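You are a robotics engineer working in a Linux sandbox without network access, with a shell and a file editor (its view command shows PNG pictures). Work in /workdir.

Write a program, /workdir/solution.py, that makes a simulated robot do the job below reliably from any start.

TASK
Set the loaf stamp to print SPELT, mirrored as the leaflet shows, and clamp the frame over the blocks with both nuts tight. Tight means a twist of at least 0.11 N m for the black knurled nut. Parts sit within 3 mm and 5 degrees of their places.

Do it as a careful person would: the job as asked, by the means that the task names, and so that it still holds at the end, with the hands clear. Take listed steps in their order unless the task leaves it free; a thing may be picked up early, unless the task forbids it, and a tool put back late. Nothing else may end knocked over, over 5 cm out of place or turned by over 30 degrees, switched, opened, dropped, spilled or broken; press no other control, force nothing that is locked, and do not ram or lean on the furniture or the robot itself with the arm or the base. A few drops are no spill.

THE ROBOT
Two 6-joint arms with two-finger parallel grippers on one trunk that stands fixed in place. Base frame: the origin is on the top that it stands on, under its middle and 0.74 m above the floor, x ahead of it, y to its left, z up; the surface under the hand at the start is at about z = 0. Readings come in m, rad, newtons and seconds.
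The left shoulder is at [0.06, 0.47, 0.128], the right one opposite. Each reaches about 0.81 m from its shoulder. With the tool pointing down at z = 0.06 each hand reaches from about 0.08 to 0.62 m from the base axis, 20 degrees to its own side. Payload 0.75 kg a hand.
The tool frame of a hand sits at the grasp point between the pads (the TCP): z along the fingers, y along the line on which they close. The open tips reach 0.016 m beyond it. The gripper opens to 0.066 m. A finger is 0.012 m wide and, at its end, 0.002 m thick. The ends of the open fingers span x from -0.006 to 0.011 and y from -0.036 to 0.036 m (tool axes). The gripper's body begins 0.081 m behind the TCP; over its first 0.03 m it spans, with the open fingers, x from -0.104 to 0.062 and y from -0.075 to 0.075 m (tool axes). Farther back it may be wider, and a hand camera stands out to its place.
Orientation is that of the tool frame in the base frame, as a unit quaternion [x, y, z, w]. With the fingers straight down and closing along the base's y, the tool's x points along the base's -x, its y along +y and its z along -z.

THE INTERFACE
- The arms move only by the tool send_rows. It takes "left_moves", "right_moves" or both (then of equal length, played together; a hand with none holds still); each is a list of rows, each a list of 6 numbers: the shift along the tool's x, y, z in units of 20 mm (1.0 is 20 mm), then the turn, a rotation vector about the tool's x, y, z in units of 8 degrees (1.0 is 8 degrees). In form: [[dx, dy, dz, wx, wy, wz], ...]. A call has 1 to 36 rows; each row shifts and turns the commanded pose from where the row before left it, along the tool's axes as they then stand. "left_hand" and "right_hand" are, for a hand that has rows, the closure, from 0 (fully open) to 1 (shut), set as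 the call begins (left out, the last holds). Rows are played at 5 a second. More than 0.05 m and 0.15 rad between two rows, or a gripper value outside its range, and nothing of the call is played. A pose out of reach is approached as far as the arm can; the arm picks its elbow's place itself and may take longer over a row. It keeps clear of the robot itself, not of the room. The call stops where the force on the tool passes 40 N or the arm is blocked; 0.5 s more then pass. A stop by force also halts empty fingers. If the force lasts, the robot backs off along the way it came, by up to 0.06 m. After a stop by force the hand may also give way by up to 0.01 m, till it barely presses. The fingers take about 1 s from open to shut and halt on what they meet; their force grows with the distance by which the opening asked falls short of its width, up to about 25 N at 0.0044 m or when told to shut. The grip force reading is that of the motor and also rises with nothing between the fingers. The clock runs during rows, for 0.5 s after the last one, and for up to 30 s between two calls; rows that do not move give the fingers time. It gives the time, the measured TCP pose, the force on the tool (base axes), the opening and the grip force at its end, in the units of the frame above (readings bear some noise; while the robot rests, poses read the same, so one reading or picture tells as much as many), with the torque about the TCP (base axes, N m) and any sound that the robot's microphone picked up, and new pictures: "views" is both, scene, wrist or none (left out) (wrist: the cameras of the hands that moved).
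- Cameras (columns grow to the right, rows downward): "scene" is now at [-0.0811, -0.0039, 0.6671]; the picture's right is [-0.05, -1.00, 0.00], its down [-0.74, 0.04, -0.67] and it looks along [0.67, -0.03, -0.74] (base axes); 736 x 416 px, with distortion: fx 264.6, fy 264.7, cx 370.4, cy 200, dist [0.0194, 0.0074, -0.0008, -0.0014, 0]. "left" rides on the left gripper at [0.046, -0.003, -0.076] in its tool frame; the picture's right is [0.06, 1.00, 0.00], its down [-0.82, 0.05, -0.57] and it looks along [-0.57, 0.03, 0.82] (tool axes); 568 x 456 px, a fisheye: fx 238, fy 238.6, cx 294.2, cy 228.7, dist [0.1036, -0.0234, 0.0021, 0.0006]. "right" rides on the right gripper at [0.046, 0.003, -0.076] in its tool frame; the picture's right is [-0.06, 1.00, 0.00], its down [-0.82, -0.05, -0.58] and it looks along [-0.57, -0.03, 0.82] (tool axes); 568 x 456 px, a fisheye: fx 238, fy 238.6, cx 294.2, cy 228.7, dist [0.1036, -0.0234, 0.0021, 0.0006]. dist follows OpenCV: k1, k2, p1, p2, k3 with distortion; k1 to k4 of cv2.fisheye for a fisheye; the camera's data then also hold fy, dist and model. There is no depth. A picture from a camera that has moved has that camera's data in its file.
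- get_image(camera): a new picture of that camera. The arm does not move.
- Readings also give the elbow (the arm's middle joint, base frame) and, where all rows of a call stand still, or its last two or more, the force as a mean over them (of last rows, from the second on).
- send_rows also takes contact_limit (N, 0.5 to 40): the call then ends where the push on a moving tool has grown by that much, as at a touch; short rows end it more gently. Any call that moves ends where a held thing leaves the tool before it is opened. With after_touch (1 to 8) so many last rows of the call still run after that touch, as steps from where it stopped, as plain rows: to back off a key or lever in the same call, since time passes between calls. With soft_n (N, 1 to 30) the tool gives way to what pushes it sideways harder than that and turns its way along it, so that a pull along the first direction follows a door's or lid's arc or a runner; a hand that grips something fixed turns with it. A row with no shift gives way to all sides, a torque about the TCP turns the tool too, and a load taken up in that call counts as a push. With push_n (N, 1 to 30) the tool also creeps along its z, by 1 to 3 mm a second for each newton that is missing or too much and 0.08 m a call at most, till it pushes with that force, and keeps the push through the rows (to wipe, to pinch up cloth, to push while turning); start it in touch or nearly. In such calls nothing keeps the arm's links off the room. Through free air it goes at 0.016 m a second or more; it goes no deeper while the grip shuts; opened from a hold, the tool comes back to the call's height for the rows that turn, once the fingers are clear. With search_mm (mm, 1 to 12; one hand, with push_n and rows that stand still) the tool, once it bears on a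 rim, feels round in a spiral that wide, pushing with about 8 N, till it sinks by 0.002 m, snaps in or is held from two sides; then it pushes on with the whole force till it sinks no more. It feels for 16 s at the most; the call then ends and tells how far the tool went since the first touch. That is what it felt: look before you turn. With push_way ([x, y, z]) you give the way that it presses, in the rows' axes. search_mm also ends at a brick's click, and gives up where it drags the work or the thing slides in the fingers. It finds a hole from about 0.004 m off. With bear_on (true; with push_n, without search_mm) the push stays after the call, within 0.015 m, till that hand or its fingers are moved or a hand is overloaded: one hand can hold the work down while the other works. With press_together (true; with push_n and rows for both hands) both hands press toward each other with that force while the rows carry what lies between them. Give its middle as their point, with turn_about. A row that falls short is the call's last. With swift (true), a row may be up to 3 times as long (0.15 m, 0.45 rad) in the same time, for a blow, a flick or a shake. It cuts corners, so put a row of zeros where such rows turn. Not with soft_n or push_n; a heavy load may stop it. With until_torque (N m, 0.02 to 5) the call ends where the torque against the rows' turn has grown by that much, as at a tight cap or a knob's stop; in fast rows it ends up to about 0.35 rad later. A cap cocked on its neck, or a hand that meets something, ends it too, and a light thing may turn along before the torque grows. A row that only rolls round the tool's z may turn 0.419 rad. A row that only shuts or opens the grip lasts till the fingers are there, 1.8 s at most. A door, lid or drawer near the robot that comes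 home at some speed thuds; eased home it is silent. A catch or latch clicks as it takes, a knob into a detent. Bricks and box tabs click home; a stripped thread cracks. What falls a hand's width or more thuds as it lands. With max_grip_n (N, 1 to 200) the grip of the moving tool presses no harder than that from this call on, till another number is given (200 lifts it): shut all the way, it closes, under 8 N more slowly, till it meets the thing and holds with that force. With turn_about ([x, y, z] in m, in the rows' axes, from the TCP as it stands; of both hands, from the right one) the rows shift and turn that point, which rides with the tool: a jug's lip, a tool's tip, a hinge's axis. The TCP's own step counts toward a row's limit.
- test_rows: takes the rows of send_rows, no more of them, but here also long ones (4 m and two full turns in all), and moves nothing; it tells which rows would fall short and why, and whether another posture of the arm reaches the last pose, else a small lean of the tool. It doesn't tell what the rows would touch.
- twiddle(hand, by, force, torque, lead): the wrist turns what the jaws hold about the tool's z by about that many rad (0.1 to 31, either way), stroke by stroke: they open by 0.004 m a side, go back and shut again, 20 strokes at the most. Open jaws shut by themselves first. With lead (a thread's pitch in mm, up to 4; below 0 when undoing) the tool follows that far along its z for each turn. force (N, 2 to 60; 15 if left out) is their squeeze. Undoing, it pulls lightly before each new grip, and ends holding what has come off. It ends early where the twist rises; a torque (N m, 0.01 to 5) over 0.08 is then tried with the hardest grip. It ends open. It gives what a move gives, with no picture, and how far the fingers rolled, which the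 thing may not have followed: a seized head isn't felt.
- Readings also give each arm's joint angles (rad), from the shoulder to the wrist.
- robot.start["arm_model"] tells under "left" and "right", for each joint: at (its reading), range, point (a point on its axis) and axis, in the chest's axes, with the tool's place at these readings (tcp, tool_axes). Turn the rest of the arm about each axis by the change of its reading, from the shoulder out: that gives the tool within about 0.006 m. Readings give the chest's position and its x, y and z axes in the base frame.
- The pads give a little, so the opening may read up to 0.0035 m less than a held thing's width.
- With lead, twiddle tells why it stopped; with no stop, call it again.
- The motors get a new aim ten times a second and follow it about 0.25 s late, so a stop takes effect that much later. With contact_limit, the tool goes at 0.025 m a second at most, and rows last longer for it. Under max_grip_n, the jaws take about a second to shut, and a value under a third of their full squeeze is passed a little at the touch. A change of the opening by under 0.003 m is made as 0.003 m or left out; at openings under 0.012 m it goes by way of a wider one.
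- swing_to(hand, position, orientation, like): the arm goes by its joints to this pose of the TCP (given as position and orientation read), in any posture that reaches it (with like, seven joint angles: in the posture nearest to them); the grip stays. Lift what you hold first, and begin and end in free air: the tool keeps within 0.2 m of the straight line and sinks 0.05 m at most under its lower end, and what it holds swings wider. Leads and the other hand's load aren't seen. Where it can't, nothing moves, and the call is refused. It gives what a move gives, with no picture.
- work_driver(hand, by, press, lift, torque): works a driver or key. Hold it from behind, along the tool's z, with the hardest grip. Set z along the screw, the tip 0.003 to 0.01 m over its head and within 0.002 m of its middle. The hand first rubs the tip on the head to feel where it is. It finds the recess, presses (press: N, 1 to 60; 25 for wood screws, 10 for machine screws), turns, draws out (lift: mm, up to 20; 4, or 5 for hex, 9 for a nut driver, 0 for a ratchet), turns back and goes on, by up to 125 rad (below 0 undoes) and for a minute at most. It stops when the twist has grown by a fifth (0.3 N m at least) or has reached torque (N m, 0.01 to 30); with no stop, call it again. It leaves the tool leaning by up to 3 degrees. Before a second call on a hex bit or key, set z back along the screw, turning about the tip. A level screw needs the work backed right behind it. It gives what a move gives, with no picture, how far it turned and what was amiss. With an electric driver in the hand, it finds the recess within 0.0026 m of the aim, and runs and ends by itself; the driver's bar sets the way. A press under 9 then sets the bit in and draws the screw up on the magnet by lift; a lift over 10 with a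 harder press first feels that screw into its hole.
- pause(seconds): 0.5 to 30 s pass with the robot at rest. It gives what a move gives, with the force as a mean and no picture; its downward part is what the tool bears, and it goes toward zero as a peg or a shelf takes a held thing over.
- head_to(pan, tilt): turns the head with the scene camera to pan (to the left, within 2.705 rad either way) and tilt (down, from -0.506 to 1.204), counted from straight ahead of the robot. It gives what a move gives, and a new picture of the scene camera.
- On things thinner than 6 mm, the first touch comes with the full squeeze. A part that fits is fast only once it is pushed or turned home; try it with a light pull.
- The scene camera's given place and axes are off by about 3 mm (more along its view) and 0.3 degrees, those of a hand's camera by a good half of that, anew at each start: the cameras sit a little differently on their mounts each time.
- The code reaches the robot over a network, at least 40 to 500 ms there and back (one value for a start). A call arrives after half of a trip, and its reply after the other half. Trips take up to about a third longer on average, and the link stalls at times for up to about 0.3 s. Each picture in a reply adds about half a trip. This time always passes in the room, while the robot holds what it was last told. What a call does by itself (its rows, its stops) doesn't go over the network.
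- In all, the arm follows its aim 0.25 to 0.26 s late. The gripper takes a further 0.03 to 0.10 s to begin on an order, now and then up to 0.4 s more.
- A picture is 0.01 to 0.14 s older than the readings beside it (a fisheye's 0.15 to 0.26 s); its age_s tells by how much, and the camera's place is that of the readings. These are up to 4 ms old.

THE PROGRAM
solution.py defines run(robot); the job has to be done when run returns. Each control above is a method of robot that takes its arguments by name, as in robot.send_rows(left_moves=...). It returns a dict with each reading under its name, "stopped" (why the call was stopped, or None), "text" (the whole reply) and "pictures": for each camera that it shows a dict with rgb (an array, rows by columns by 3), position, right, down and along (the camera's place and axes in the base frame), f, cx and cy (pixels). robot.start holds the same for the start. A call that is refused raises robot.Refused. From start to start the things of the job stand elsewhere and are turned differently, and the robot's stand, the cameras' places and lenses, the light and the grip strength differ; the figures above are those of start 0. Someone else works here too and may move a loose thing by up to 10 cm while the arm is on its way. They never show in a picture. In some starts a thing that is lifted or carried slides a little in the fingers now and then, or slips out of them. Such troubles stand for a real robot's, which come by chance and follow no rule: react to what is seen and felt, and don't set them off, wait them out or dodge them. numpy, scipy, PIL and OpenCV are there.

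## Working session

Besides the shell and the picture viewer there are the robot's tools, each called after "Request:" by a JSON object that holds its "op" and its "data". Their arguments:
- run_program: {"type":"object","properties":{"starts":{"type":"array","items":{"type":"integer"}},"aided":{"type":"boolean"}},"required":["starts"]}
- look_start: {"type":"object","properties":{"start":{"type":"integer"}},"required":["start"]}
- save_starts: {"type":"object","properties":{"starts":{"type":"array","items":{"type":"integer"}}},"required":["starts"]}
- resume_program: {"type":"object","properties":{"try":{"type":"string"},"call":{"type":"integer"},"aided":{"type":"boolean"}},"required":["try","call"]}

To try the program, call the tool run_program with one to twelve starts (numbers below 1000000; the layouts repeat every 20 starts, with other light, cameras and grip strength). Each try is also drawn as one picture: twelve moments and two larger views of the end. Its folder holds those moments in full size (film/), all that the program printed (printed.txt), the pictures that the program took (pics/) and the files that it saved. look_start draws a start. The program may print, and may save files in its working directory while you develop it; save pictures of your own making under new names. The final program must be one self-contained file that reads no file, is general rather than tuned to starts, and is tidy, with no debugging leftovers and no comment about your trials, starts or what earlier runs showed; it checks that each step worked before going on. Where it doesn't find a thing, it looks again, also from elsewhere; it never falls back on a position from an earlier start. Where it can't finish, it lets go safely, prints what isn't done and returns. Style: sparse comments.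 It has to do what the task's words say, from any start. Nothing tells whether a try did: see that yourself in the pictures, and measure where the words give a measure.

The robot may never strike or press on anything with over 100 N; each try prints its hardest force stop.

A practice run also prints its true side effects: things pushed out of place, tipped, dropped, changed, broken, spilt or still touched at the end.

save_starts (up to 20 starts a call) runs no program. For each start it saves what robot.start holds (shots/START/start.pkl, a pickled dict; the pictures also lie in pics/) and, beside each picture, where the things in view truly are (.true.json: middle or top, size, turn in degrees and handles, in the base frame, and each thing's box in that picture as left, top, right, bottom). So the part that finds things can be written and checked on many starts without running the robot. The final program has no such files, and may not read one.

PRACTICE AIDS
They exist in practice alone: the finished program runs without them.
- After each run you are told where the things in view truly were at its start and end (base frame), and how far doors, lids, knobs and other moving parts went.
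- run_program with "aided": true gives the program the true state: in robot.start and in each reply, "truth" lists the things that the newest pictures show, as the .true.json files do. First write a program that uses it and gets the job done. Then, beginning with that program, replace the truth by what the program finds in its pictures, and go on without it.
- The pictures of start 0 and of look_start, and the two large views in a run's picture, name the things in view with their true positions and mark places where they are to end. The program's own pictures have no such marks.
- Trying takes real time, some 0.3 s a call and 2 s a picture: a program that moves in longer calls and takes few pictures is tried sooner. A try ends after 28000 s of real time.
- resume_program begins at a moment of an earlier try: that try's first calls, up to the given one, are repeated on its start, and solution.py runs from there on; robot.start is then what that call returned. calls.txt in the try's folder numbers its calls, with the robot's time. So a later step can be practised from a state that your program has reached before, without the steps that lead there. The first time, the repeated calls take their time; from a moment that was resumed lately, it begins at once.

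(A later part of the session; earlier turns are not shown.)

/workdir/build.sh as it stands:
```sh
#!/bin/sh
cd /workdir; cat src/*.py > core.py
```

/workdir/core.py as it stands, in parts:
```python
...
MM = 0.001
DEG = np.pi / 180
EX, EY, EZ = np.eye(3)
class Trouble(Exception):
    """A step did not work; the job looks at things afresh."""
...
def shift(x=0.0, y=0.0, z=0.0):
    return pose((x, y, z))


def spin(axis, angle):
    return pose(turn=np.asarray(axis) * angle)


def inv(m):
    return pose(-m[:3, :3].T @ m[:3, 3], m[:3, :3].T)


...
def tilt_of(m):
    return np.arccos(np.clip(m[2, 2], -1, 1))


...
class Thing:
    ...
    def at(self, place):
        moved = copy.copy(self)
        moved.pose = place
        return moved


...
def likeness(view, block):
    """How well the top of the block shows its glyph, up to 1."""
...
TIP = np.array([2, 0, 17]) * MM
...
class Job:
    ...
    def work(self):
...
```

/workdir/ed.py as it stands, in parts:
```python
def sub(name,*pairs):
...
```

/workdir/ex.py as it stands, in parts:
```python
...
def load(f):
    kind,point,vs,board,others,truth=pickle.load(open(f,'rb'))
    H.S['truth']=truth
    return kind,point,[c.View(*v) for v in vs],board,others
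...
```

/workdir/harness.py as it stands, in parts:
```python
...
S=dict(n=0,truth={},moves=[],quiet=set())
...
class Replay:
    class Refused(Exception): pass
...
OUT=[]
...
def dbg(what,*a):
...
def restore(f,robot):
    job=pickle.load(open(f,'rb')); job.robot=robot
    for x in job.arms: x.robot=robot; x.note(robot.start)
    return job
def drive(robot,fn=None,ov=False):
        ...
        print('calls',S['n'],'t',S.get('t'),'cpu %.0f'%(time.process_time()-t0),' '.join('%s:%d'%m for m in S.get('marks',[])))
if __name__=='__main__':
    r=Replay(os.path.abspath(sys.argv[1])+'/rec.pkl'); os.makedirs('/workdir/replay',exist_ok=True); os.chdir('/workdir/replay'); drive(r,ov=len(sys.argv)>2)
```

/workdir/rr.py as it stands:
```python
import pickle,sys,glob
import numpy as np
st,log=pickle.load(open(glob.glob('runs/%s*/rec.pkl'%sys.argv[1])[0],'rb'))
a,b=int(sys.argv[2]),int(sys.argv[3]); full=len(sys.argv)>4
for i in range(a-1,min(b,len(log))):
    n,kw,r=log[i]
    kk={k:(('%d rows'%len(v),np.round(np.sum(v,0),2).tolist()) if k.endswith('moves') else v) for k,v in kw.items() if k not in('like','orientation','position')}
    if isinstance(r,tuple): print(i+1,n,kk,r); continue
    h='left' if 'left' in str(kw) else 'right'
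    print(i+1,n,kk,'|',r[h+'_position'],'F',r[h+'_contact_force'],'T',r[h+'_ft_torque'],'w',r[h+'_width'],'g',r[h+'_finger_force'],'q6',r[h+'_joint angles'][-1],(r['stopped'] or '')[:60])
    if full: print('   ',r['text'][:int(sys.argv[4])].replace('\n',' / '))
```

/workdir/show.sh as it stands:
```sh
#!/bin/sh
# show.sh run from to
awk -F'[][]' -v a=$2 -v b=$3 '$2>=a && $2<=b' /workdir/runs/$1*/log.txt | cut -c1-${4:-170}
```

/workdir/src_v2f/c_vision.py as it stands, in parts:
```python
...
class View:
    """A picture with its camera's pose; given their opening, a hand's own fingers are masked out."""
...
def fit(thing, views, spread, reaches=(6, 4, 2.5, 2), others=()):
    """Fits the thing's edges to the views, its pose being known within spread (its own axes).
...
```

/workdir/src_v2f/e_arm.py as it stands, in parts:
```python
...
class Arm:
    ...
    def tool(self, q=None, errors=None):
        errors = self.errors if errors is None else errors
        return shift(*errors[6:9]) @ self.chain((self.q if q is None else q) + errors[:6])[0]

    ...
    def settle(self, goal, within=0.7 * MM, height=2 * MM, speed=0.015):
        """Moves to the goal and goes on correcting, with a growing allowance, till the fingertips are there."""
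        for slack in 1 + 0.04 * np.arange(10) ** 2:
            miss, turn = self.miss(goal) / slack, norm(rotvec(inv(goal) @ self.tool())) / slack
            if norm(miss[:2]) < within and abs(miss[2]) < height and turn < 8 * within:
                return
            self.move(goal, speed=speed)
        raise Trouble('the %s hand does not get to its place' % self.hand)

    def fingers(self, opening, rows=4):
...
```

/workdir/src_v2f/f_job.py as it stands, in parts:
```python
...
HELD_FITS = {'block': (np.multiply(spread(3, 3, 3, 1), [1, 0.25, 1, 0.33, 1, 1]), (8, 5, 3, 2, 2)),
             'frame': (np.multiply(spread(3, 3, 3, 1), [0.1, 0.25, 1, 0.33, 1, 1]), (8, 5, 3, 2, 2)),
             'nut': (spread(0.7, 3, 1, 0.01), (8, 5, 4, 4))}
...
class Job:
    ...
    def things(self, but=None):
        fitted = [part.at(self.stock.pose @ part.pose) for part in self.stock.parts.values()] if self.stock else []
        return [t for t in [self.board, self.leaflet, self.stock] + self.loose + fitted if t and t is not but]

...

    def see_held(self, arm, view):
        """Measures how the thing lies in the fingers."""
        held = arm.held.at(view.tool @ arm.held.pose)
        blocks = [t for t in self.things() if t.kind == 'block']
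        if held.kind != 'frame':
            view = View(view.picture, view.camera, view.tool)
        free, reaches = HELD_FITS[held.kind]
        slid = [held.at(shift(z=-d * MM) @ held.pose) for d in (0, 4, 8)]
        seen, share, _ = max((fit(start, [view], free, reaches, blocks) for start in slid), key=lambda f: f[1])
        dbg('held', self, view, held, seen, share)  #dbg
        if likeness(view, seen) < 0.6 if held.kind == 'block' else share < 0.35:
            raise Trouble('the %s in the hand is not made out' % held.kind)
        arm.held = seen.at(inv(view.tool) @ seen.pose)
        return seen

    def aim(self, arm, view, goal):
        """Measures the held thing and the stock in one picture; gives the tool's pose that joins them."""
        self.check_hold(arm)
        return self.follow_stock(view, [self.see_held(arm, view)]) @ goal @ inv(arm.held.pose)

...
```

View /workdir/runs/041_start66/ov/079_held.jpg

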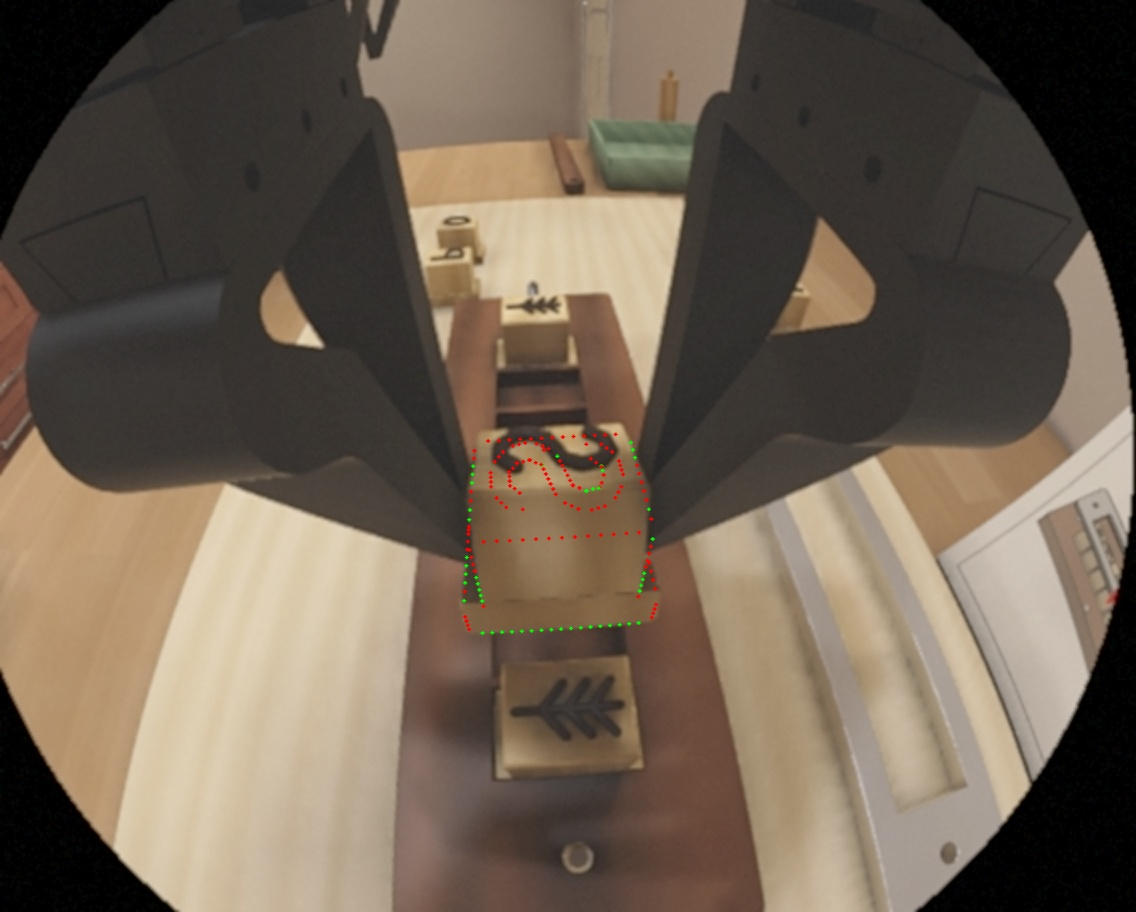

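View /workdir/runs/041_start66/ov/169_held.jpg

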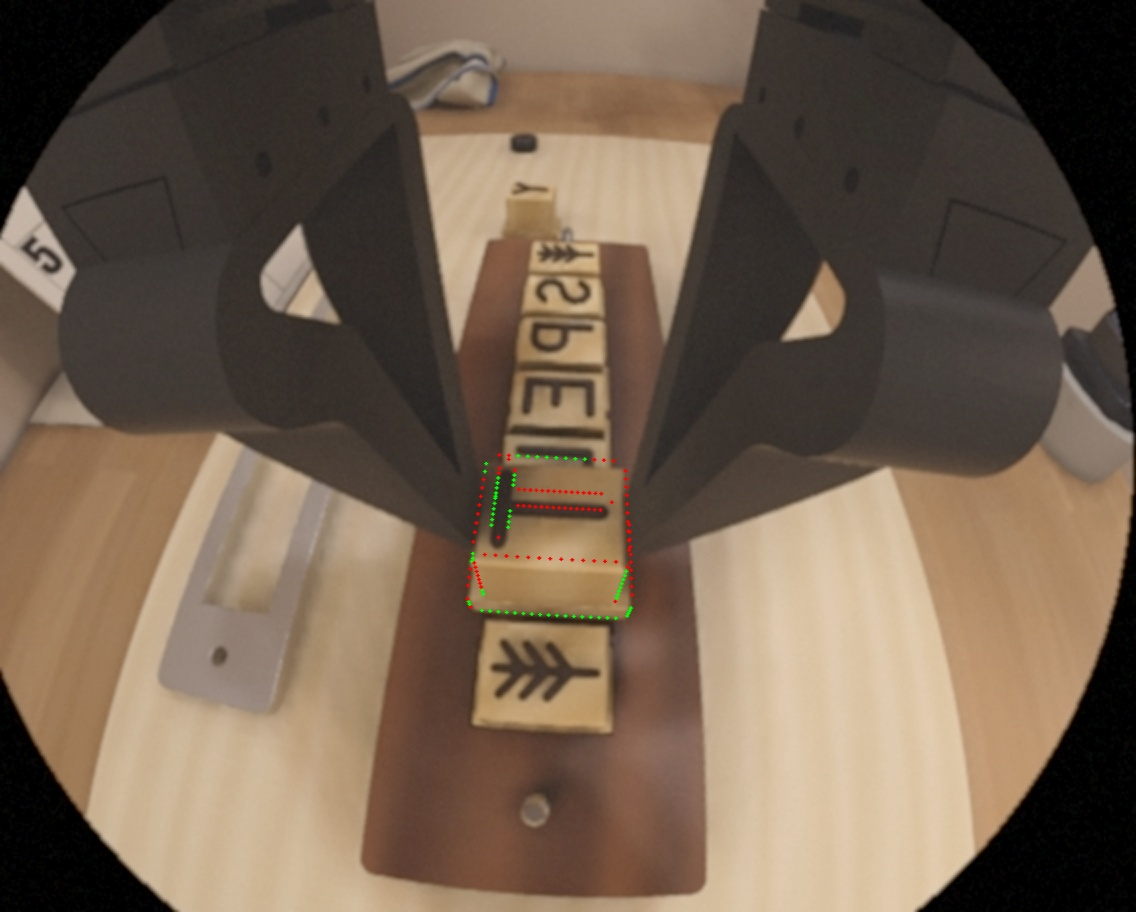

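```bash
cd /workdir && ./show.sh 041_start66 60 112 170; python3 rr.py 041_start66 69 79
```

```text
[60]   see block S 0.92 like 0.95 True letter-s b d[-1.1 -0.3 -2. ] yaw 0.4 tilt 0.9/0
[66]   grip w 29.0 miss [-0.2 -0.2 -0.7]
[67]   held 0.84 like 0.84 [-0.5  0.4  0.5][-0.4 -1.  -0.2] letter-s b d[-0.7 -1.3 -0.7] yaw -0.3 tilt 1.4/0
[67]   stock 0.88 189 [-0.3  0.4 -1.1][-0.3  0.3  0. ] walnut sta d[-0.1 -0.6 -1.1] yaw -0.1 tilt 0.4/0
[69]   held 0.89 like 0.84 [ 1.1 -0.2 -0.3][-0.3 -1.2  0.2] letter-s b d[ 0.3 -0.7 -0.8] yaw 0.1 tilt 1.4/1
[69]   stock 0.84 225 [ 0.3 -0.3 -1.2][-0.2  0.3 -0. ] walnut sta d[-0.4 -0.9 -1.2] yaw -0.1 tilt 0.4/0
[76]   hover [-0.9 -0.4 10.9][ 0.1  0.  -0.1] F [-3.7, -6.8, -1.9]
[77]   hover [ 3.9 -0.1  4.6][-0.6 -1.1  0.2] F [7.8, 13.0, 7.1]
[79]   held 0.24 like -0.08 [-3.7  0.3  1.6][ 0.2  3.6 -0. ] letter-s b d[-0.7 -3.5 -1.1] yaw -0.1 tilt 3.8/20
[79] PRINT the block in the hand is not made out
[85] PLAN block S at [275.  10.  12.] left turn 0 lean 0 cost 0.0 to [365.  13.  34.] final
[87]   see block S 0.29 like 0.06 False letter-s b d[-1.1  5.6 -2.5] yaw 0.1 tilt 1.6/0
[87] PRINT the block is not where it was
[89] PLAN block S at [277.   1.  12.] left turn 0 lean 0 cost 0.0 to [365.  13.  34.] final
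[90]   see block S 0.83 like 0.95 True letter-s b d[ 1.5 -1.4 -0.5] yaw 0.7 tilt 0.3/0
[95]   grip w 29.0 miss [0.  0.1 0.8]
[96]   held 0.90 like 0.82 [-0.1  0.   0.9][ 0.2 -0.3  0. ] letter-s b d[ 0.6 -1.3  0.3] yaw 0.1 tilt 0.6/0
[96]   stock 0.79 255 [-0.2  1.4  0.3][-0.2  0.2 -0. ] walnut sta d[ 1.  -0.7  0.3] yaw -0.1 tilt 0.3/0
[98]   held 0.85 like 0.82 [0.3 0.2 0.1][ 0.3 -0.5  0.3] letter-s b d[ 0.8 -1.6 -0. ] yaw 0.2 tilt 1.2/0
[98]   stock 0.77 241 [ 0.7 -0.5  0.4][-0.3  0.1  0. ] walnut sta d[ 0.5 -1.4  0.4] yaw -0.1 tilt 0.3/0
[99]   hover [-0.3 -0.1 12.1][0.1 0.  0.1] F [-4.8, 8.1, -3.8]
[100]   hover [-1.8 -1.2  4.9][-0.4  0.7 -0.3] F [-4.8, 6.0, -0.9]
[102]   held 0.90 like 0.82 [ 1.  -0.1  4.9][ 0.1 -0.  -0. ] letter-s b d[ 1.1 -1.3 -0.3] yaw -0.2 tilt 0.3/1
[102]   stock 0.84 235 [-0.2  0.9  0.2][-0.2  0.1  0. ] walnut sta d[ 1.4 -1.2  0.2] yaw -0.1 tilt 0.2/0
[104]   held 0.89 like 0.82 [ 0.2 -0.  -0. ][-0.1 -0.4  0.2] letter-s b d[ 1.  -1.4  0.3] yaw 0.8 tilt 0.4/0
[104]   stock 0.79 237 [-0.5 -0.5  1. ][ 0.2  0.  -0.1] walnut sta d[ 0.9 -0.7  1. ] yaw -0.1 tilt 0.2/0
[108]   hover [ 0.6  0.4 11.2][-0.  -0.  -0.1] F [3.5, -1.8, -1.2]
[109]   hover [-0.1 -0.3 -0.8][0.1 0.2 0.2] F [-0.4, 1.7, 1.0]
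[111]   stock 0.82 399 [ 0.4  0.5 -0. ][-0.3 -0.   0.1] walnut sta d[ 1.3 -1.1 -0. ] yaw -0.0 tilt 0.3/0
[111]   see block S 0.93 like 0.94 True letter-s b d[ 1.6 -0.8 -0.8] yaw -0.1 tilt 1.1/0
[111]   SEATED 2 [ 0.7 -0.5 -0.5][-0.6 -1.  -0.1]
[111] checkpoint 7
[111] PLAN block P at [309. 270.  12.] left turn 180 lean 0 cost 0.0 to [366.  41.  34.] final
[112]   see block P 0.87 like 0.95 True letter-p b d[-0.8 -0.1 -0.8] yaw -0.1 tilt 0.1/0
69 send_rows {'right_moves': ('7 rows', [0.22, -0.04, 1.29, 0.01, -0.0, 0.02]), 'views': 'wrist'} | [0.3648, 0.0151, 0.0784] F [5.9, 9.1, 0.6] T [-0.2, 0.07, 0.02] w 0.029 g 21.5 q6 -0.635 
70 send_rows {'right_moves': ('5 rows', [0.05, 0.03, 0.01, -0.02, 0.14, 0.03])} | [0.3634, 0.0137, 0.0806] F [-1.7, -3.7, -1.9] T [-0.06, -0.01, 0.02] w 0.029 g 21.2 q6 -0.62 
71 send_rows {'right_moves': ('5 rows', [-0.01, -0.0, 0.01, -0.0, -0.0, -0.0])} | [0.3645, 0.0152, 0.0825] F [1.9, 1.7, 0.6] T [-0.14, 0.13, 0.0] w 0.029 g 20.2 q6 -0.621 
72 send_rows {'right_moves': ('5 rows', [0.02, 0.01, 0.03, -0.0, 0.0, -0.0])} | [0.3654, 0.0161, 0.0808] F [-6.5, -10.1, -3.0] T [0.19, -0.1, -0.01] w 0.029 g 21.5 q6 -0.627 
73 send_rows {'right_moves': ('5 rows', [0.02, 0.01, 0.01, -0.0, 0.0, 0.01])} | [0.3648, 0.0166, 0.0815] F [1.3, 3.3, -0.6] T [-0.04, 0.09, 0.06] w 0.029 g 21.0 q6 -0.62 
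74 send_rows {'right_moves': ('5 rows', [0.02, 0.01, 0.02, -0.0, 0.01, -0.0])} | [0.3656, 0.0173, 0.0853] F [-2.6, -5.5, -1.0] T [-0.15, 0.13, 0.02] w 0.029 g 21.4 q6 -0.623 
75 send_rows {'right_moves': ('5 rows', [0.03, 0.01, 0.04, -0.0, 0.0, 0.01])} | [0.365, 0.0168, 0.0831] F [-6.7, -10.7, -2.4] T [0.09, -0.11, 0.0] w 0.029 g 21.1 q6 -0.618 
76 send_rows {'right_moves': ('5 rows', [0.03, 0.01, 0.03, -0.01, 0.01, -0.0])} | [0.3647, 0.0142, 0.0772] F [-3.7, -6.8, -1.9] T [0.22, -0.13, -0.05] w 0.029 g 21.2 q6 -0.623 
77 send_rows {'right_moves': ('8 rows', [0.12, -0.01, 0.74, 0.0, -0.0, 0.0])} | [0.364, 0.0185, 0.0709] F [7.8, 13.0, 7.1] T [-0.19, 0.05, 0.09] w 0.029 g 20.7 q6 -0.628 
78 send_rows {'right_moves': ('6 rows', [-0.14, 0.02, -0.86, -0.0, -0.0, -0.01])} | [0.3649, 0.0154, 0.0794] F [-0.3, 0.3, -1.2] T [0.11, -0.04, 0.0] w 0.029 g 20.6 q6 -0.623 
79 send_rows {'right_moves': ('6 rows', [-0.26, 0.04, -1.51, 0.02, 0.04, -0.02]), 'views': 'wrist'} | [0.364, 0.0154, 0.1124] F [6.5, 9.0, 2.3] T [-0.16, 0.16, 0.02] w 0.029 g 21.2 q6 -0.607 
```

```bash
cd /workdir && cat > e1.py <<'E'
from ed import sub
sub('f_job.py',
('    def see_held(', '    def aim('),
'''    def see_held(self, arm, view):
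        """Measures how the thing lies in the fingers; a block may have slid far or swung between them."""
        held, tips = arm.held.at(view.tool @ arm.held.pose), view.tool @ shift(*TIP)
        blocks = [t for t in self.things() if t.kind == 'block']
        if held.kind != 'frame':
            view = View(view.picture, view.camera, view.tool)
        guesses = [((0, 4, 8), (0,))] + [((0, 6, 12, 16), (0, -10, 10, -20, 20))] * (held.kind == 'block')
        for slides, swings in guesses:
            starts = (shift(z=-slide * MM) @ tips @ spin(EY, swing * DEG) @ inv(tips) @ held.pose
                      for slide in slides for swing in swings)
            seen, share, _ = max((fit(held.at(start), [view], *HELD_FITS[held.kind], blocks) for start in starts),
                                 key=lambda f: f[1])
            dbg('held', self, view, held, seen, share)  #dbg
            if likeness(view, seen) > 0.6 if held.kind == 'block' else share > 0.35:
                arm.held = seen.at(inv(view.tool) @ seen.pose)
                return seen
        raise Trouble('the %s in the hand is not made out' % held.kind)

''')
E
PYTHONPATH=. python3 e1.py; ./build.sh; grep -n "class Replay" -A22 harness.py; grep -n "def fit" -A3 src/c_vision.py
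```

```text
37:class Replay:
38-    class Refused(Exception): pass
39-    def __init__(s,f): s.start,s.log=pickle.load(open(f,'rb')); s.i=0
40-    def __getattr__(s,name):
41-        def call(**kw):
42-            if s.i>=len(s.log): raise SystemExit('end of log')
43-            n,k,r=s.log[s.i]; s.i+=1
44-            if n!=name: raise SystemExit('diverged at %d: %s vs %s'%(s.i,n,name))
45-            if isinstance(r,tuple): raise s.Refused(r[1])
46-            return r
47-        return call
48-OUT=[]
49-def P(*a):
50-    line='[%d] '%S['n']+' '.join(str(x) for x in a); OUT.append(line)
51-def vs_truth(t,job=None):
52-    key={'block':'block','nut':'nut','frame':'frame','stock':'stock'}[t.kind]
53-    T=[x for nm,l in S['truth'].items() if key in nm for x in l]
54-    if not T: return ''
55-    m=c.apply(t.pose,c.EZ*{'block':.0187,'nut':.0065,'frame':.004,'stock':.026-c.STOCK_HEIGHT}[t.kind])
56-    x=min(T,key=lambda x:np.linalg.norm(x['centre']-m))
57-    return '%s d%s yaw %.1f tilt %.1f/%s'%(x['name'][:10],(m-x['centre'])*1e3,(c.yaw_of(t.pose)/c.DEG-x['yaw']+90)%180-90,c.tilt_of(t.pose)/c.DEG,x['tilt'])
58-def tw(m): t=c.twist(m); return '%s%s'%(t[:3]*1e3,t[3:]/c.DEG)
59-def overlay(view,things,name):
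109:def fit(thing, views, spread, reaches=(6, 4, 2.5, 2), others=()):
110-    """Fits the thing's edges to the views, its pose being known within spread (its own axes).
111-
112-    Gives the thing at the fitted pose, the share of its edges that were found, and how many were in sight.
```

```bash
cd /workdir && cat > t5.py <<'E'
import sys,os,pickle,time; sys.path.insert(0,'/workdir')
import harness as H, core as c
run,ck,a,b=sys.argv[1],sys.argv[2],int(sys.argv[3]),int(sys.argv[4])
r=H.Replay('/workdir/runs/%s/rec.pkl'%run); r.start=r.log[a-1][2]; r.i=a; r.log=r.log[:b]
os.chdir('/workdir/replay'); H.S['n']=a
def go(rec):
    job=H.restore('/workdir/runs/%s/ck/%s.pkl'%(run,ck),rec); job.work()
try: H.drive(r,go)
except SystemExit as e: print(e)
print('\n'.join(l[:170] for l in H.OUT[-8:]))
E
OMP_NUM_THREADS=1 python3 t5.py 041_start66 8 59 79;OMP_NUM_THREADS=1 python3 t5.py 041_start66 4 162 169
```

```text
calls 80 t 309.2 cpu 2 
end of log
[67]   stock 0.88 189 [-0.3  0.4 -1.1][-0.3  0.3  0. ] walnut sta d[-0.1 -0.6 -1.1] yaw -0.1 tilt 0.4/0
[69]   held 0.89 like 0.84 [ 1.1 -0.2 -0.3][-0.3 -1.2  0.2] letter-s b d[ 0.3 -0.7 -0.8] yaw 0.1 tilt 1.4/1
[69]   stock 0.84 225 [ 0.3 -0.3 -1.2][-0.2  0.3 -0. ] walnut sta d[-0.4 -0.9 -1.2] yaw -0.1 tilt 0.4/0
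[76]   hover [-0.9 -0.4 10.9][ 0.1  0.  -0.1] F [-3.7, -6.8, -1.9]
[77]   hover [ 3.9 -0.1  4.6][-0.6 -1.1  0.2] F [7.8, 13.0, 7.1]
[79]   held 0.24 like -0.08 [-3.7  0.3  1.6][ 0.2  3.6 -0. ] letter-s b d[-0.7 -3.5 -1.1] yaw -0.1 tilt 3.8/20
[79]   held 0.79 like 0.80 [-6.6  0.1  3.3][-0.  19.  -0.1] letter-s b d[-0.6 -1.6 -0.4] yaw -0.2 tilt 19.2/20
[79]   stock 0.80 202 [ 0.9  0.2 -1. ][-0.2  0.3  0. ] walnut sta d[-0.2 -1.9 -1. ] yaw -0.0 tilt 0.4/0
calls 170 t 583.3 cpu 1 
end of log
[162] PLAN block T at [523. 343.  11.] left turn 0 lean 0 cost 0.0 to [365. 127.  34.] final
[163]   see block T 0.85 like 0.94 True letter-t b d[-1.5  2.3 -0.9] yaw -0.7 tilt 0.8/0
[168]   grip w 29.0 miss [ 1.3 -0.2  0. ]
[169]   held 0.41 like 0.46 [ -1.4  -0.2 -11.2][ 0.3  2.7 -0. ] letter-t b d[0.  0.4 3.1] yaw 0.7 tilt 2.6/1
[169]   held 0.83 like 0.81 [ -0.5  -0.3 -13.7][-0.3 -0.6 -0.1] letter-t b d[0.2 0.4 0.5] yaw 0.6 tilt 0.8/1
[169]   stock 0.88 345 [1.  0.2 0.1][ 0.4 -0.4  0.1] walnut sta d[-0.4 -0.4  0.1] yaw -0.1 tilt 0.5/0
```

```bash
cd /workdir && cat > res.sh <<'E'
#!/bin/sh
# res.sh RUN CK [steps]: solution.py that goes on from a checkpoint
cd /workdir; ./build.sh; cat > solution.py <<X
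import sys
sys.path.insert(0,'/workdir')
import harness as H, core as c
def run(robot):
    def go(rec):
        job=H.restore('/workdir/runs/$1/ck/$2.pkl',rec)
        left=job.steps_left; n=len(left())
        job.steps_left=lambda: left() if len(left())>n-${3:-99} else []
        job.work()
    H.drive(robot,go)
X
E
chmod +x res.sh; sed -i 's/^    for x in job.arms: x.robot=robot; x.note(robot.start)/    for x in job.arms: x.robot=robot; x.note(robot.start)/' harness.py; grep -n "checkpoint" -A5 harness.py | head; ./res.sh 041_start66 8 1
```

```text
110:    elif what=='checkpoint':
111-        job,name=a; r=job.robot; job.robot=None
112-        for x in job.arms: x.robot=None
113-        os.makedirs('ck',exist_ok=True); pickle.dump(job,open('ck/%s.pkl'%name,'wb')); job.robot=r
114-        for x in job.arms: x.robot=r
115:        P('checkpoint',name); S.setdefault('marks',[]).append((name,S['n']))
116-    else: P(what,*a)
117-c.dbg=dbg
118-c.print=lambda *a:(P('PRINT',*a),print(*a))
119-def restore(f,robot):
```

Request:
{"op": "resume_program", "data": {"try": "041_start66", "call": 59, "aided": true}}

```text
start 66: the program ran to its end; ended at 304 s after 17 calls; force stops 0; side effects: none; picture: runs/042_start66/film.png
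truly, at the start (base frame, m): walnut stamp stock middle [0.365, 0.07, 0.038], turned -90.0 degrees; letter-p block middle [0.31, 0.27, 0.031], turned -90.0 degrees; wheat-ear block middle [0.474, 0.215, 0.031], turned 45.0 degrees; letter-t block middle [0.523, 0.341, 0.03], turned -166.0 degrees; letter-l block middle [0.31, -0.13, 0.03], turned -88.0 degrees; wheat-ear block middle [0.323, -0.261, 0.031], turned -143.0 degrees; letter-s block middle [0.368, -0.204, 0.031], turned -132.0 degrees; letter-e block middle [0.527, 0.219, 0.03], turned 177.0 degrees; keeper frame middle [0.485, 0.04, 0.016], turned -90.0 degrees; black knurled nut middle [0.411, -0.299, 0.019], turned -116.0 degrees; black knurled nut middle [0.508, -0.173, 0.019], turned 171.0 degrees; loaf stamp board middle [0.37, 0.07, 0.006], turned -90.0 degrees; letter-y block middle [0.39, -0.13, 0.031], turned -94.0 degrees; letter-o block middle [0.31, 0.335, 0.031], turned -93.0 degrees; loaf stamp leaflet middle [0.645, -0.17, 0.133], turned -90.0 degrees
truly, at the end (base frame, m): walnut stamp stock middle [0.365, 0.07, 0.038], turned -90.0 degrees; letter-p block middle [0.31, 0.27, 0.031], turned -90.0 degrees; wheat-ear block middle [0.365, 0.154, 0.053], turned -90.0 degrees; letter-t block middle [0.523, 0.341, 0.03], turned -166.0 degrees; letter-l block middle [0.31, -0.13, 0.03], turned -88.0 degrees; wheat-ear block middle [0.365, -0.013, 0.053], turned -90.0 degrees; letter-s block middle [0.365, 0.015, 0.053], turned -90.0 degrees; letter-e block middle [0.527, 0.219, 0.03], turned 177.0 degrees; keeper frame middle [0.485, 0.04, 0.016], turned -90.0 degrees; black knurled nut middle [0.411, -0.299, 0.019], turned -116.0 degrees; black knurled nut middle [0.508, -0.173,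 0.019], turned 171.0 degrees; loaf stamp board middle [0.37, 0.07, 0.006], turned -90.0 degrees; letter-y block middle [0.39, -0.13, 0.031], turned -94.0 degrees; letter-o block middle [0.31, 0.335, 0.031], turned -93.0 degrees; loaf stamp leaflet middle [0.645, -0.17, 0.133], turned -90.0 degrees; dark trug handle middle [0.425, 0.69, 0.008], turned -90.0 degrees
', self, str(len(self.steps_left())))  #dbg
    ~~~^^^^^^^^^^^^^^^^^^^^^^^^^^^^^^^^^^^^^^^^^^^^^^^^^
  File "/workdir/harness.py", line 113, in dbg
    os.makedirs('ck',exist_ok=True); pickle.dump(job,open('ck/%s.pkl'%name,'wb')); job.robot=r
                                     ~~~~~~~~~~~^^^^^^^^^^^^^^^^^^^^^^^^^^^^^^^^^
AttributeError: Can't get local object 'run.<locals>.go.<locals>.<lambda>'

calls 17 t 303.9 cpu 1
```

```bash
cd /workdir && cat >> harness.py <<'E'
class Hybrid:
    """Replays recorded replies from call a to call b, then hands over to the live robot."""
    def __init__(s,robot,run,a,b):
        st,log=pickle.load(open('/workdir/runs/%s/rec.pkl'%run,'rb')); s.robot=robot; s.Refused=robot.Refused
        s.start=log[a-1][2] if a else st; s.log=log[a:b]; S['n']=a
    def __getattr__(s,name):
        def call(**kw):
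            if not s.log: return getattr(s.robot,name)(**kw)
            n,k,r=s.log.pop(0); assert n==name
            if isinstance(r,tuple): raise s.Refused(r[1])
            return r
        return call
def onward(robot,run,ck,a,b,steps=99):
    def go(rec):
        job=restore('/workdir/runs/%s/ck/%s.pkl'%(run,ck),rec); left=c.Job.steps_left; n=len(left(job))
        c.Job.steps_left=lambda j: left(j) if len(left(j))>n-steps else []
        job.work()
    drive(Hybrid(robot,run,a,b),go)
E
python3 - <<'E'
s=open('/workdir/harness.py').read()
i=s.index("if __name__=='__main__':"); j=s.index('class Hybrid')
open('/workdir/harness.py','w').write(s[:i]+s[j:]+s[i:j])
E
cat > res.sh <<'E'
#!/bin/sh
# res.sh RUN CK CKCALL RESUMECALL [steps]: solution.py that goes on from a recorded moment
cd /workdir; ./build.sh; printf "import sys\nsys.path.insert(0,'/workdir')\nimport harness\ndef run(robot):\n    harness.onward(robot,'$1','$2',$3,$4,${5:-99})\n" > solution.py
E
./res.sh 041_start66 8 59 79 1
```

```text
(no output)
```

Request:
{"op": "resume_program", "data": {"try": "041_start66", "call": 79, "aided": true}}

```text
start 66: the program ran to its end; ended at 340 s after 11 calls; force stops 0; side effects: none; picture: runs/043_start66/film.png
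truly, at the start (base frame, m): walnut stamp stock middle [0.365, 0.07, 0.038], turned -90.0 degrees; letter-p block middle [0.31, 0.27, 0.031], turned -90.0 degrees; wheat-ear block middle [0.474, 0.215, 0.031], turned 45.0 degrees; letter-t block middle [0.523, 0.341, 0.03], turned -166.0 degrees; letter-l block middle [0.31, -0.13, 0.03], turned -88.0 degrees; wheat-ear block middle [0.323, -0.261, 0.031], turned -143.0 degrees; letter-s block middle [0.368, -0.204, 0.031], turned -132.0 degrees; letter-e block middle [0.527, 0.219, 0.03], turned 177.0 degrees; keeper frame middle [0.485, 0.04, 0.016], turned -90.0 degrees; black knurled nut middle [0.411, -0.299, 0.019], turned -116.0 degrees; black knurled nut middle [0.508, -0.173, 0.019], turned 171.0 degrees; loaf stamp board middle [0.37, 0.07, 0.006], turned -90.0 degrees; letter-y block middle [0.39, -0.13, 0.031], turned -94.0 degrees; letter-o block middle [0.31, 0.335, 0.031], turned -93.0 degrees; loaf stamp leaflet middle [0.645, -0.17, 0.133], turned -90.0 degrees
truly, at the end (base frame, m): walnut stamp stock middle [0.365, 0.07, 0.038], turned -90.0 degrees; letter-p block middle [0.31, 0.27, 0.031], turned -90.0 degrees; wheat-ear block middle [0.365, 0.154, 0.053], turned -90.0 degrees; letter-t block middle [0.523, 0.341, 0.03], turned -166.0 degrees; letter-l block middle [0.31, -0.13, 0.03], turned -88.0 degrees; wheat-ear block middle [0.365, -0.014, 0.053], turned -90.0 degrees; letter-s block middle [0.365, 0.014, 0.053], turned -89.0 degrees; letter-e block middle [0.527, 0.219, 0.03], turned 177.0 degrees; keeper frame middle [0.485, 0.04, 0.016], turned -90.0 degrees; black knurled nut middle [0.411, -0.299, 0.019], turned -116.0 degrees; black knurled nut middle [0.508, -0.173,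 0.019], turned 171.0 degrees; letter-o block middle [0.31, 0.335, 0.031], turned -93.0 degrees; letter-y block middle [0.39, -0.13, 0.031], turned -94.0 degrees; loaf stamp board middle [0.37, 0.07, 0.006], turned -90.0 degrees; napkin middle [0.548, -0.566, 0.026], its own corners [[0.475, -0.494, 0.001], [0.531, -0.617, 0.001], [0.5, -0.658, 0.01], [0.69, -0.5, 0.003]], 23% lying open; dark trug handle middle [0.425, 0.69, 0.008], turned -90.0 degrees
The stamp is set and clamped.
calls 90 t 339.7 cpu 2 0:89
```

```bash
cd /workdir && ./show.sh 043_start66 77 120; ./res.sh 041_start66 4 162 169 1
```

```text
[77]   hover [ 3.9 -0.1  4.6][-0.6 -1.1  0.2] F [7.8, 13.0, 7.1]
[79]   held 0.24 like -0.08 [-3.7  0.3  1.6][ 0.2  3.6 -0. ] letter-s b d[-0.7 -3.5 -1.1] yaw -0.1 tilt 3.8/20
[79]   held 0.79 like 0.80 [-6.6  0.1  3.3][-0.  19.  -0.1] letter-s b d[-0.6 -1.6 -0.4] yaw -0.2 tilt 19.2/20
[79]   stock 0.80 202 [ 0.9  0.2 -1. ][-0.2  0.3  0. ] walnut sta d[-0.2 -1.9 -1. ] yaw -0.0 tilt 0.4/0
[81]   held 0.80 like 0.82 [-1.  -0.1 -0.1][-0.   1.4 -0.1] letter-s b d[-0.5 -1.9 -1. ] yaw -0.4 tilt 1.7/1
[81]   stock 0.75 184 [-0.  -0.8 -0.1][-0.1  0.2 -0.1] walnut sta d[-1.  -1.9 -0.1] yaw -0.1 tilt 0.2/0
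[86]   hover [-0.2 -1.1 11.1][-0.2  0.1  0.1] F [4.9, 5.7, 0.7]
[87]   hover [ 0.3 -0.7 -0.4][-0.1  0.   0.2] F [2.7, 3.5, 2.6]
[89]   stock 0.76 335 [-0.5  0.6 -0.2][0.1 0.3 0. ] walnut sta d[-0.4 -1.4 -0.2] yaw -0.1 tilt 0.3/0
[89]   see block S 0.95 like 0.95 True letter-s b d[-0.4 -0.6 -1.3] yaw 0.7 tilt 1.6/0
[89]   SEATED 2 [ 1.3 -0.1 -0.4][-0.3 -1.2  1.8]
[89] checkpoint 0
[90] PRINT The stamp is set and clamped.
```

Request:
{"op": "resume_program", "data": {"try": "041_start66", "call": 169, "aided": true}}

```text
start 66: the program ran to its end; ended at 872 s after 80 calls; force stops 0; side effects: none; picture: runs/044_start66/film.png
truly, at the start (base frame, m): walnut stamp stock middle [0.365, 0.07, 0.038], turned -90.0 degrees; letter-p block middle [0.31, 0.27, 0.031], turned -90.0 degrees; wheat-ear block middle [0.474, 0.215, 0.031], turned 45.0 degrees; letter-t block middle [0.523, 0.341, 0.03], turned -166.0 degrees; letter-l block middle [0.31, -0.13, 0.03], turned -88.0 degrees; wheat-ear block middle [0.323, -0.261, 0.031], turned -143.0 degrees; letter-s block middle [0.368, -0.204, 0.031], turned -132.0 degrees; letter-e block middle [0.527, 0.219, 0.03], turned 177.0 degrees; keeper frame middle [0.485, 0.04, 0.016], turned -90.0 degrees; black knurled nut middle [0.411, -0.299, 0.019], turned -116.0 degrees; black knurled nut middle [0.508, -0.173, 0.019], turned 171.0 degrees; loaf stamp board middle [0.37, 0.07, 0.006], turned -90.0 degrees; letter-y block middle [0.39, -0.13, 0.031], turned -94.0 degrees; letter-o block middle [0.31, 0.335, 0.031], turned -93.0 degrees; loaf stamp leaflet middle [0.645, -0.17, 0.133], turned -90.0 degrees
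truly, at the end (base frame, m): walnut stamp stock middle [0.365, 0.07, 0.038], turned -90.0 degrees; letter-p block middle [0.365, 0.042, 0.053], turned -90.0 degrees; wheat-ear block middle [0.365, 0.154, 0.053], turned -90.0 degrees; letter-t block middle [0.366, 0.126, 0.052], turned -90.0 degrees; letter-l block middle [0.276, 0.006, 0.03], turned -96.0 degrees; wheat-ear block middle [0.366, -0.014, 0.053], turned -90.0 degrees; letter-s block middle [0.366, 0.014, 0.053], turned -90.0 degrees; letter-e block middle [0.365, 0.07, 0.052], turned -90.0 degrees; keeper frame middle [0.485, 0.04, 0.016], turned -90.0 degrees; black knurled nut middle [0.411, -0.299, 0.019], turned -116.0 degrees; black knurled nut middle [0.508, -0.173, 0.019], turned 171.0 degrees; letter-o block middle [0.31, 0.335, 0.031], turned -93.0 degrees; letter-y block middle [0.39, -0.13, 0.031], turned -94.0 degrees; loaf stamp board middle [0.37, 0.07, 0.006], turned -90.0 degrees; napkin middle [0.548, -0.566, 0.026], its own corners [[0.475, -0.494, 0.001], [0.531, -0.617, 0.001], [0.5, -0.658, 0.01], [0.69, -0.5, 0.003]], 23% lying open; dark trug handle middle [0.425, 0.69, 0.008], turned -90.0 degrees
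the left hand does not get to its place
the block slipped from the fingers
the left arm stopped: out of reach
The stamp is set and clamped.
calls 249 t 871.7 cpu 11 0:248
```

```bash
cd /workdir && ./show.sh 044_start66 168 220
```

```text
[168]   grip w 29.0 miss [ 1.3 -0.2  0. ]
[169]   held 0.41 like 0.46 [ -1.4  -0.2 -11.2][ 0.3  2.7 -0. ] letter-t b d[0.  0.4 3.1] yaw 0.7 tilt 2.6/1
[169]   held 0.83 like 0.81 [ -0.5  -0.3 -13.7][-0.3 -0.6 -0.1] letter-t b d[0.2 0.4 0.5] yaw 0.6 tilt 0.8/1
[169]   stock 0.88 345 [1.  0.2 0.1][ 0.4 -0.4  0.1] walnut sta d[-0.4 -0.4  0.1] yaw -0.1 tilt 0.5/0
[179] PRINT the left hand does not get to its place
[179] PRINT the block slipped from the fingers
[180] spots []
[181] PRINT the left arm stopped: out of reach
[186] spots []
[190]     hyp votes 0.37 share 0.62 ink 0.74 letter-l b d[ 0.2 -1.   2. ] yaw 0.1 tilt 5.0/0
[190]   EXAMINED block [266.  31.  30.] 4 ('L', 'letter-l b d[ 0.3 -1.8  1.3] yaw 0.4 tilt 2.2/0')
[206] PLAN block T at [523. 342.  12.] left turn 0 lean 0 cost 0.0 to [365. 126.  34.] final
[207]   see block T 0.88 like 0.95 True letter-t b d[-0.9  2.2 -0.7] yaw -0.5 tilt 0.3/0
[215]   grip w 29.0 miss [-0.1  0.3 -0.6]
[216]   held 0.91 like 0.84 [-0.1 -0.   0.7][ 0.1 -0.5  0.1] letter-t b d[0.5 0.3 0.1] yaw -0.0 tilt 0.5/0
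[216]   stock 0.81 312 [-1.3  0.   0.1][ 0.3 -0.2 -0.1] walnut sta d[-0.4  0.8  0.1] yaw -0.2 tilt 0.3/0
[219]   held 0.93 like 0.84 [ 0.4  0.1 -0. ][ 0.1 -0.5  0. ] letter-t b d[ 0.3 -0.5  0.5] yaw -0.1 tilt 1.3/0
[219]   stock 0.72 262 [0.1 1.4 0.2][ 0.5 -0.3  0.1] walnut sta d[1.  0.7 0.2] yaw -0.1 tilt 0.6/0
```

```bash
cd /workdir && cat > e1.py <<'E'
from ed import sub
sub('e_arm.py',
'''        raise Trouble('the %s hand does not get to its place' % self.hand)
''',
'''        self.command = None
        raise Trouble('the %s hand does not get to its place' % self.hand)
''')
E
PYTHONPATH=. python3 e1.py; ./build.sh; cat > solution.py <<'E'
import sys
sys.path.insert(0,'/workdir')
import harness as H, core as c
take,down=c.Job.take,c.Job.reach_down
def mytake(job,arm,thing,grip):
    d=.013*(thing.kind=='block' and c.tilt_of(thing.pose)<.1)
    c.Job.reach_down=lambda j,a,tool,*r: down(j,a,c.shift(z=d)@tool,*r)
    try: take(job,arm,thing,grip)
    finally: c.Job.reach_down=down
    arm.held.pose=c.inv(arm.tool())@c.shift(z=d)@arm.tool()@arm.held.pose
c.Job.take=mytake
def run(robot): H.drive(robot)
E
```

```text
(no output)
```

Request:
{"op": "run_program", "data": {"starts": [62,69], "aided": true}}

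```text
start 62: the program ran to its end; ended at 1031 s after 343 calls; force stops 0; side effects: none; picture: runs/045_start62/film.png
truly, at the start (base frame, m): walnut stamp stock middle [0.365, 0.07, 0.038], turned -90.0 degrees; letter-p block middle [0.31, 0.27, 0.031], turned -90.0 degrees; wheat-ear block middle [0.516, 0.365, 0.031], turned -67.0 degrees; letter-t block middle [0.442, 0.352, 0.03], turned -73.0 degrees; letter-l block middle [0.31, -0.13, 0.03], turned -88.0 degrees; wheat-ear block middle [0.309, -0.284, 0.031], turned 131.0 degrees; letter-s block middle [0.402, -0.256, 0.031], turned 96.0 degrees; letter-e block middle [0.353, 0.414, 0.03], turned 174.0 degrees; keeper frame middle [0.479, 0.092, 0.016], turned -103.0 degrees; black knurled nut middle [0.439, -0.079, 0.019], turned 12.0 degrees; black knurled nut middle [0.417, -0.191, 0.019], turned 134.0 degrees; letter-y block middle [0.39, -0.13, 0.031], turned -94.0 degrees; loaf stamp board middle [0.37, 0.07, 0.006], turned -90.0 degrees; letter-o block middle [0.31, 0.335, 0.031], turned -93.0 degrees; loaf stamp leaflet middle [0.645, -0.17, 0.133], turned -90.0 degrees
truly, at the end (base frame, m): walnut stamp stock middle [0.365, 0.071, 0.038], turned -90.0 degrees; letter-p block middle [0.364, 0.043, 0.053], turned -90.0 degrees; wheat-ear block middle [0.365, 0.154, 0.053], turned -90.0 degrees; letter-t block middle [0.365, 0.126, 0.052], turned -90.0 degrees; letter-l block middle [0.365, 0.098, 0.052], turned -91.0 degrees; wheat-ear block middle [0.364, -0.013, 0.053], turned -90.0 degrees; letter-s block middle [0.364, 0.015, 0.053], turned 90.0 degrees; letter-e block middle [0.365, 0.07, 0.052], turned -90.0 degrees; keeper frame middle [0.365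, 0.071, 0.048], turned -90.0 degrees; black knurled nut middle [0.364, -0.045, 0.058], turned -38.0 degrees; black knurled nut middle [0.366, 0.187, 0.058], turned 117.0 degrees; letter-o block middle [0.31, 0.335, 0.031], turned -93.0 degrees; letter-y block middle [0.39, -0.13, 0.031], turned -94.0 degrees; loaf stamp board middle [0.37, 0.07, 0.006], turned -90.0 degrees; dark trug handle middle [0.425, 0.69, 0.008], turned -90.0 degrees; napkin middle [0.548, -0.566, 0.026], its own corners [[0.475, -0.494, 0.001], [0.531, -0.618, 0.001], [0.5, -0.659, 0.01], [0.69, -0.5, 0.003]], 23% lying open
The stamp is set and clamped.
calls 343 t 1030.8 cpu 46 10:28 9:40 8:56 7:67 6:80 5:93 4:115 3:125 2:141 1:240 0:342

start 69: the program ran to its end; ended at 1162 s after 382 calls; force stops 0; side effects: none; picture: runs/045_start69/film.png
truly, at the start (base frame, m): walnut stamp stock middle [0.365, 0.07, 0.038], turned -90.0 degrees; letter-p block middle [0.31, 0.27, 0.031], turned -90.0 degrees; wheat-ear block middle [0.434, 0.254, 0.031], turned 155.0 degrees; letter-t block middle [0.524, 0.261, 0.03], turned 21.0 degrees; letter-l block middle [0.31, -0.13, 0.03], turned -88.0 degrees; wheat-ear block middle [0.313, -0.286, 0.031], turned -164.0 degrees; letter-s block middle [0.359, -0.262, 0.031], turned -168.0 degrees; letter-e block middle [0.38, 0.393, 0.03], turned -17.0 degrees; keeper frame middle [0.485, 0.04, 0.016], turned -90.0 degrees; black knurled nut middle [0.403, -0.184, 0.019], turned -55.0 degrees; black knurled nut middle [0.514, -0.229, 0.019], turned 148.0 degrees; letter-y block middle [0.39, -0.13, 0.031], turned -94.0 degrees; loaf stamp board middle [0.37, 0.07, 0.006], turned -90.0 degrees; letter-o block middle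 [0.31, 0.335, 0.031], turned -93.0 degrees; loaf stamp leaflet middle [0.645, -0.17, 0.133], turned -90.0 degrees
truly, at the end (base frame, m): walnut stamp stock middle [0.365, 0.069, 0.038], turned -90.0 degrees; letter-p block middle [0.365, 0.041, 0.053], turned -90.0 degrees; wheat-ear block middle [0.365, 0.153, 0.053], turned -90.0 degrees; letter-t block middle [0.365, 0.125, 0.052], turned -90.0 degrees; letter-l block middle [0.365, 0.096, 0.052], turned -90.0 degrees; wheat-ear block middle [0.365, -0.015, 0.053], turned -90.0 degrees; letter-s block middle [0.365, 0.013, 0.053], turned -90.0 degrees; letter-e block middle [0.365, 0.069, 0.052], turned -90.0 degrees; keeper frame middle [0.366, 0.069, 0.048], turned -90.0 degrees; black knurled nut middle [0.365, -0.047, 0.058], turned -74.0 degrees; black knurled nut middle [0.365, 0.185, 0.058], turned 41.0 degrees; letter-o block middle [0.31, 0.335, 0.031], turned -93.0 degrees; letter-y block middle [0.39, -0.13, 0.031], turned -94.0 degrees; loaf stamp board middle [0.37, 0.07, 0.006], turned -90.0 degrees; napkin middle [0.548, -0.566, 0.026], its own corners [[0.475, -0.494, 0.001], [0.531, -0.617, 0.001], [0.5, -0.658, 0.01], [0.69, -0.5, 0.003]], 23% lying open; dark trug handle middle [0.425, 0.69, 0.008], turned -90.0 degrees
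The stamp is set and clamped.
calls 382 t 1161.7 cpu 44 10:30 9:44 8:56 7:107 6:120 5:131 4:153 3:168 2:188 1:280 0:381
```

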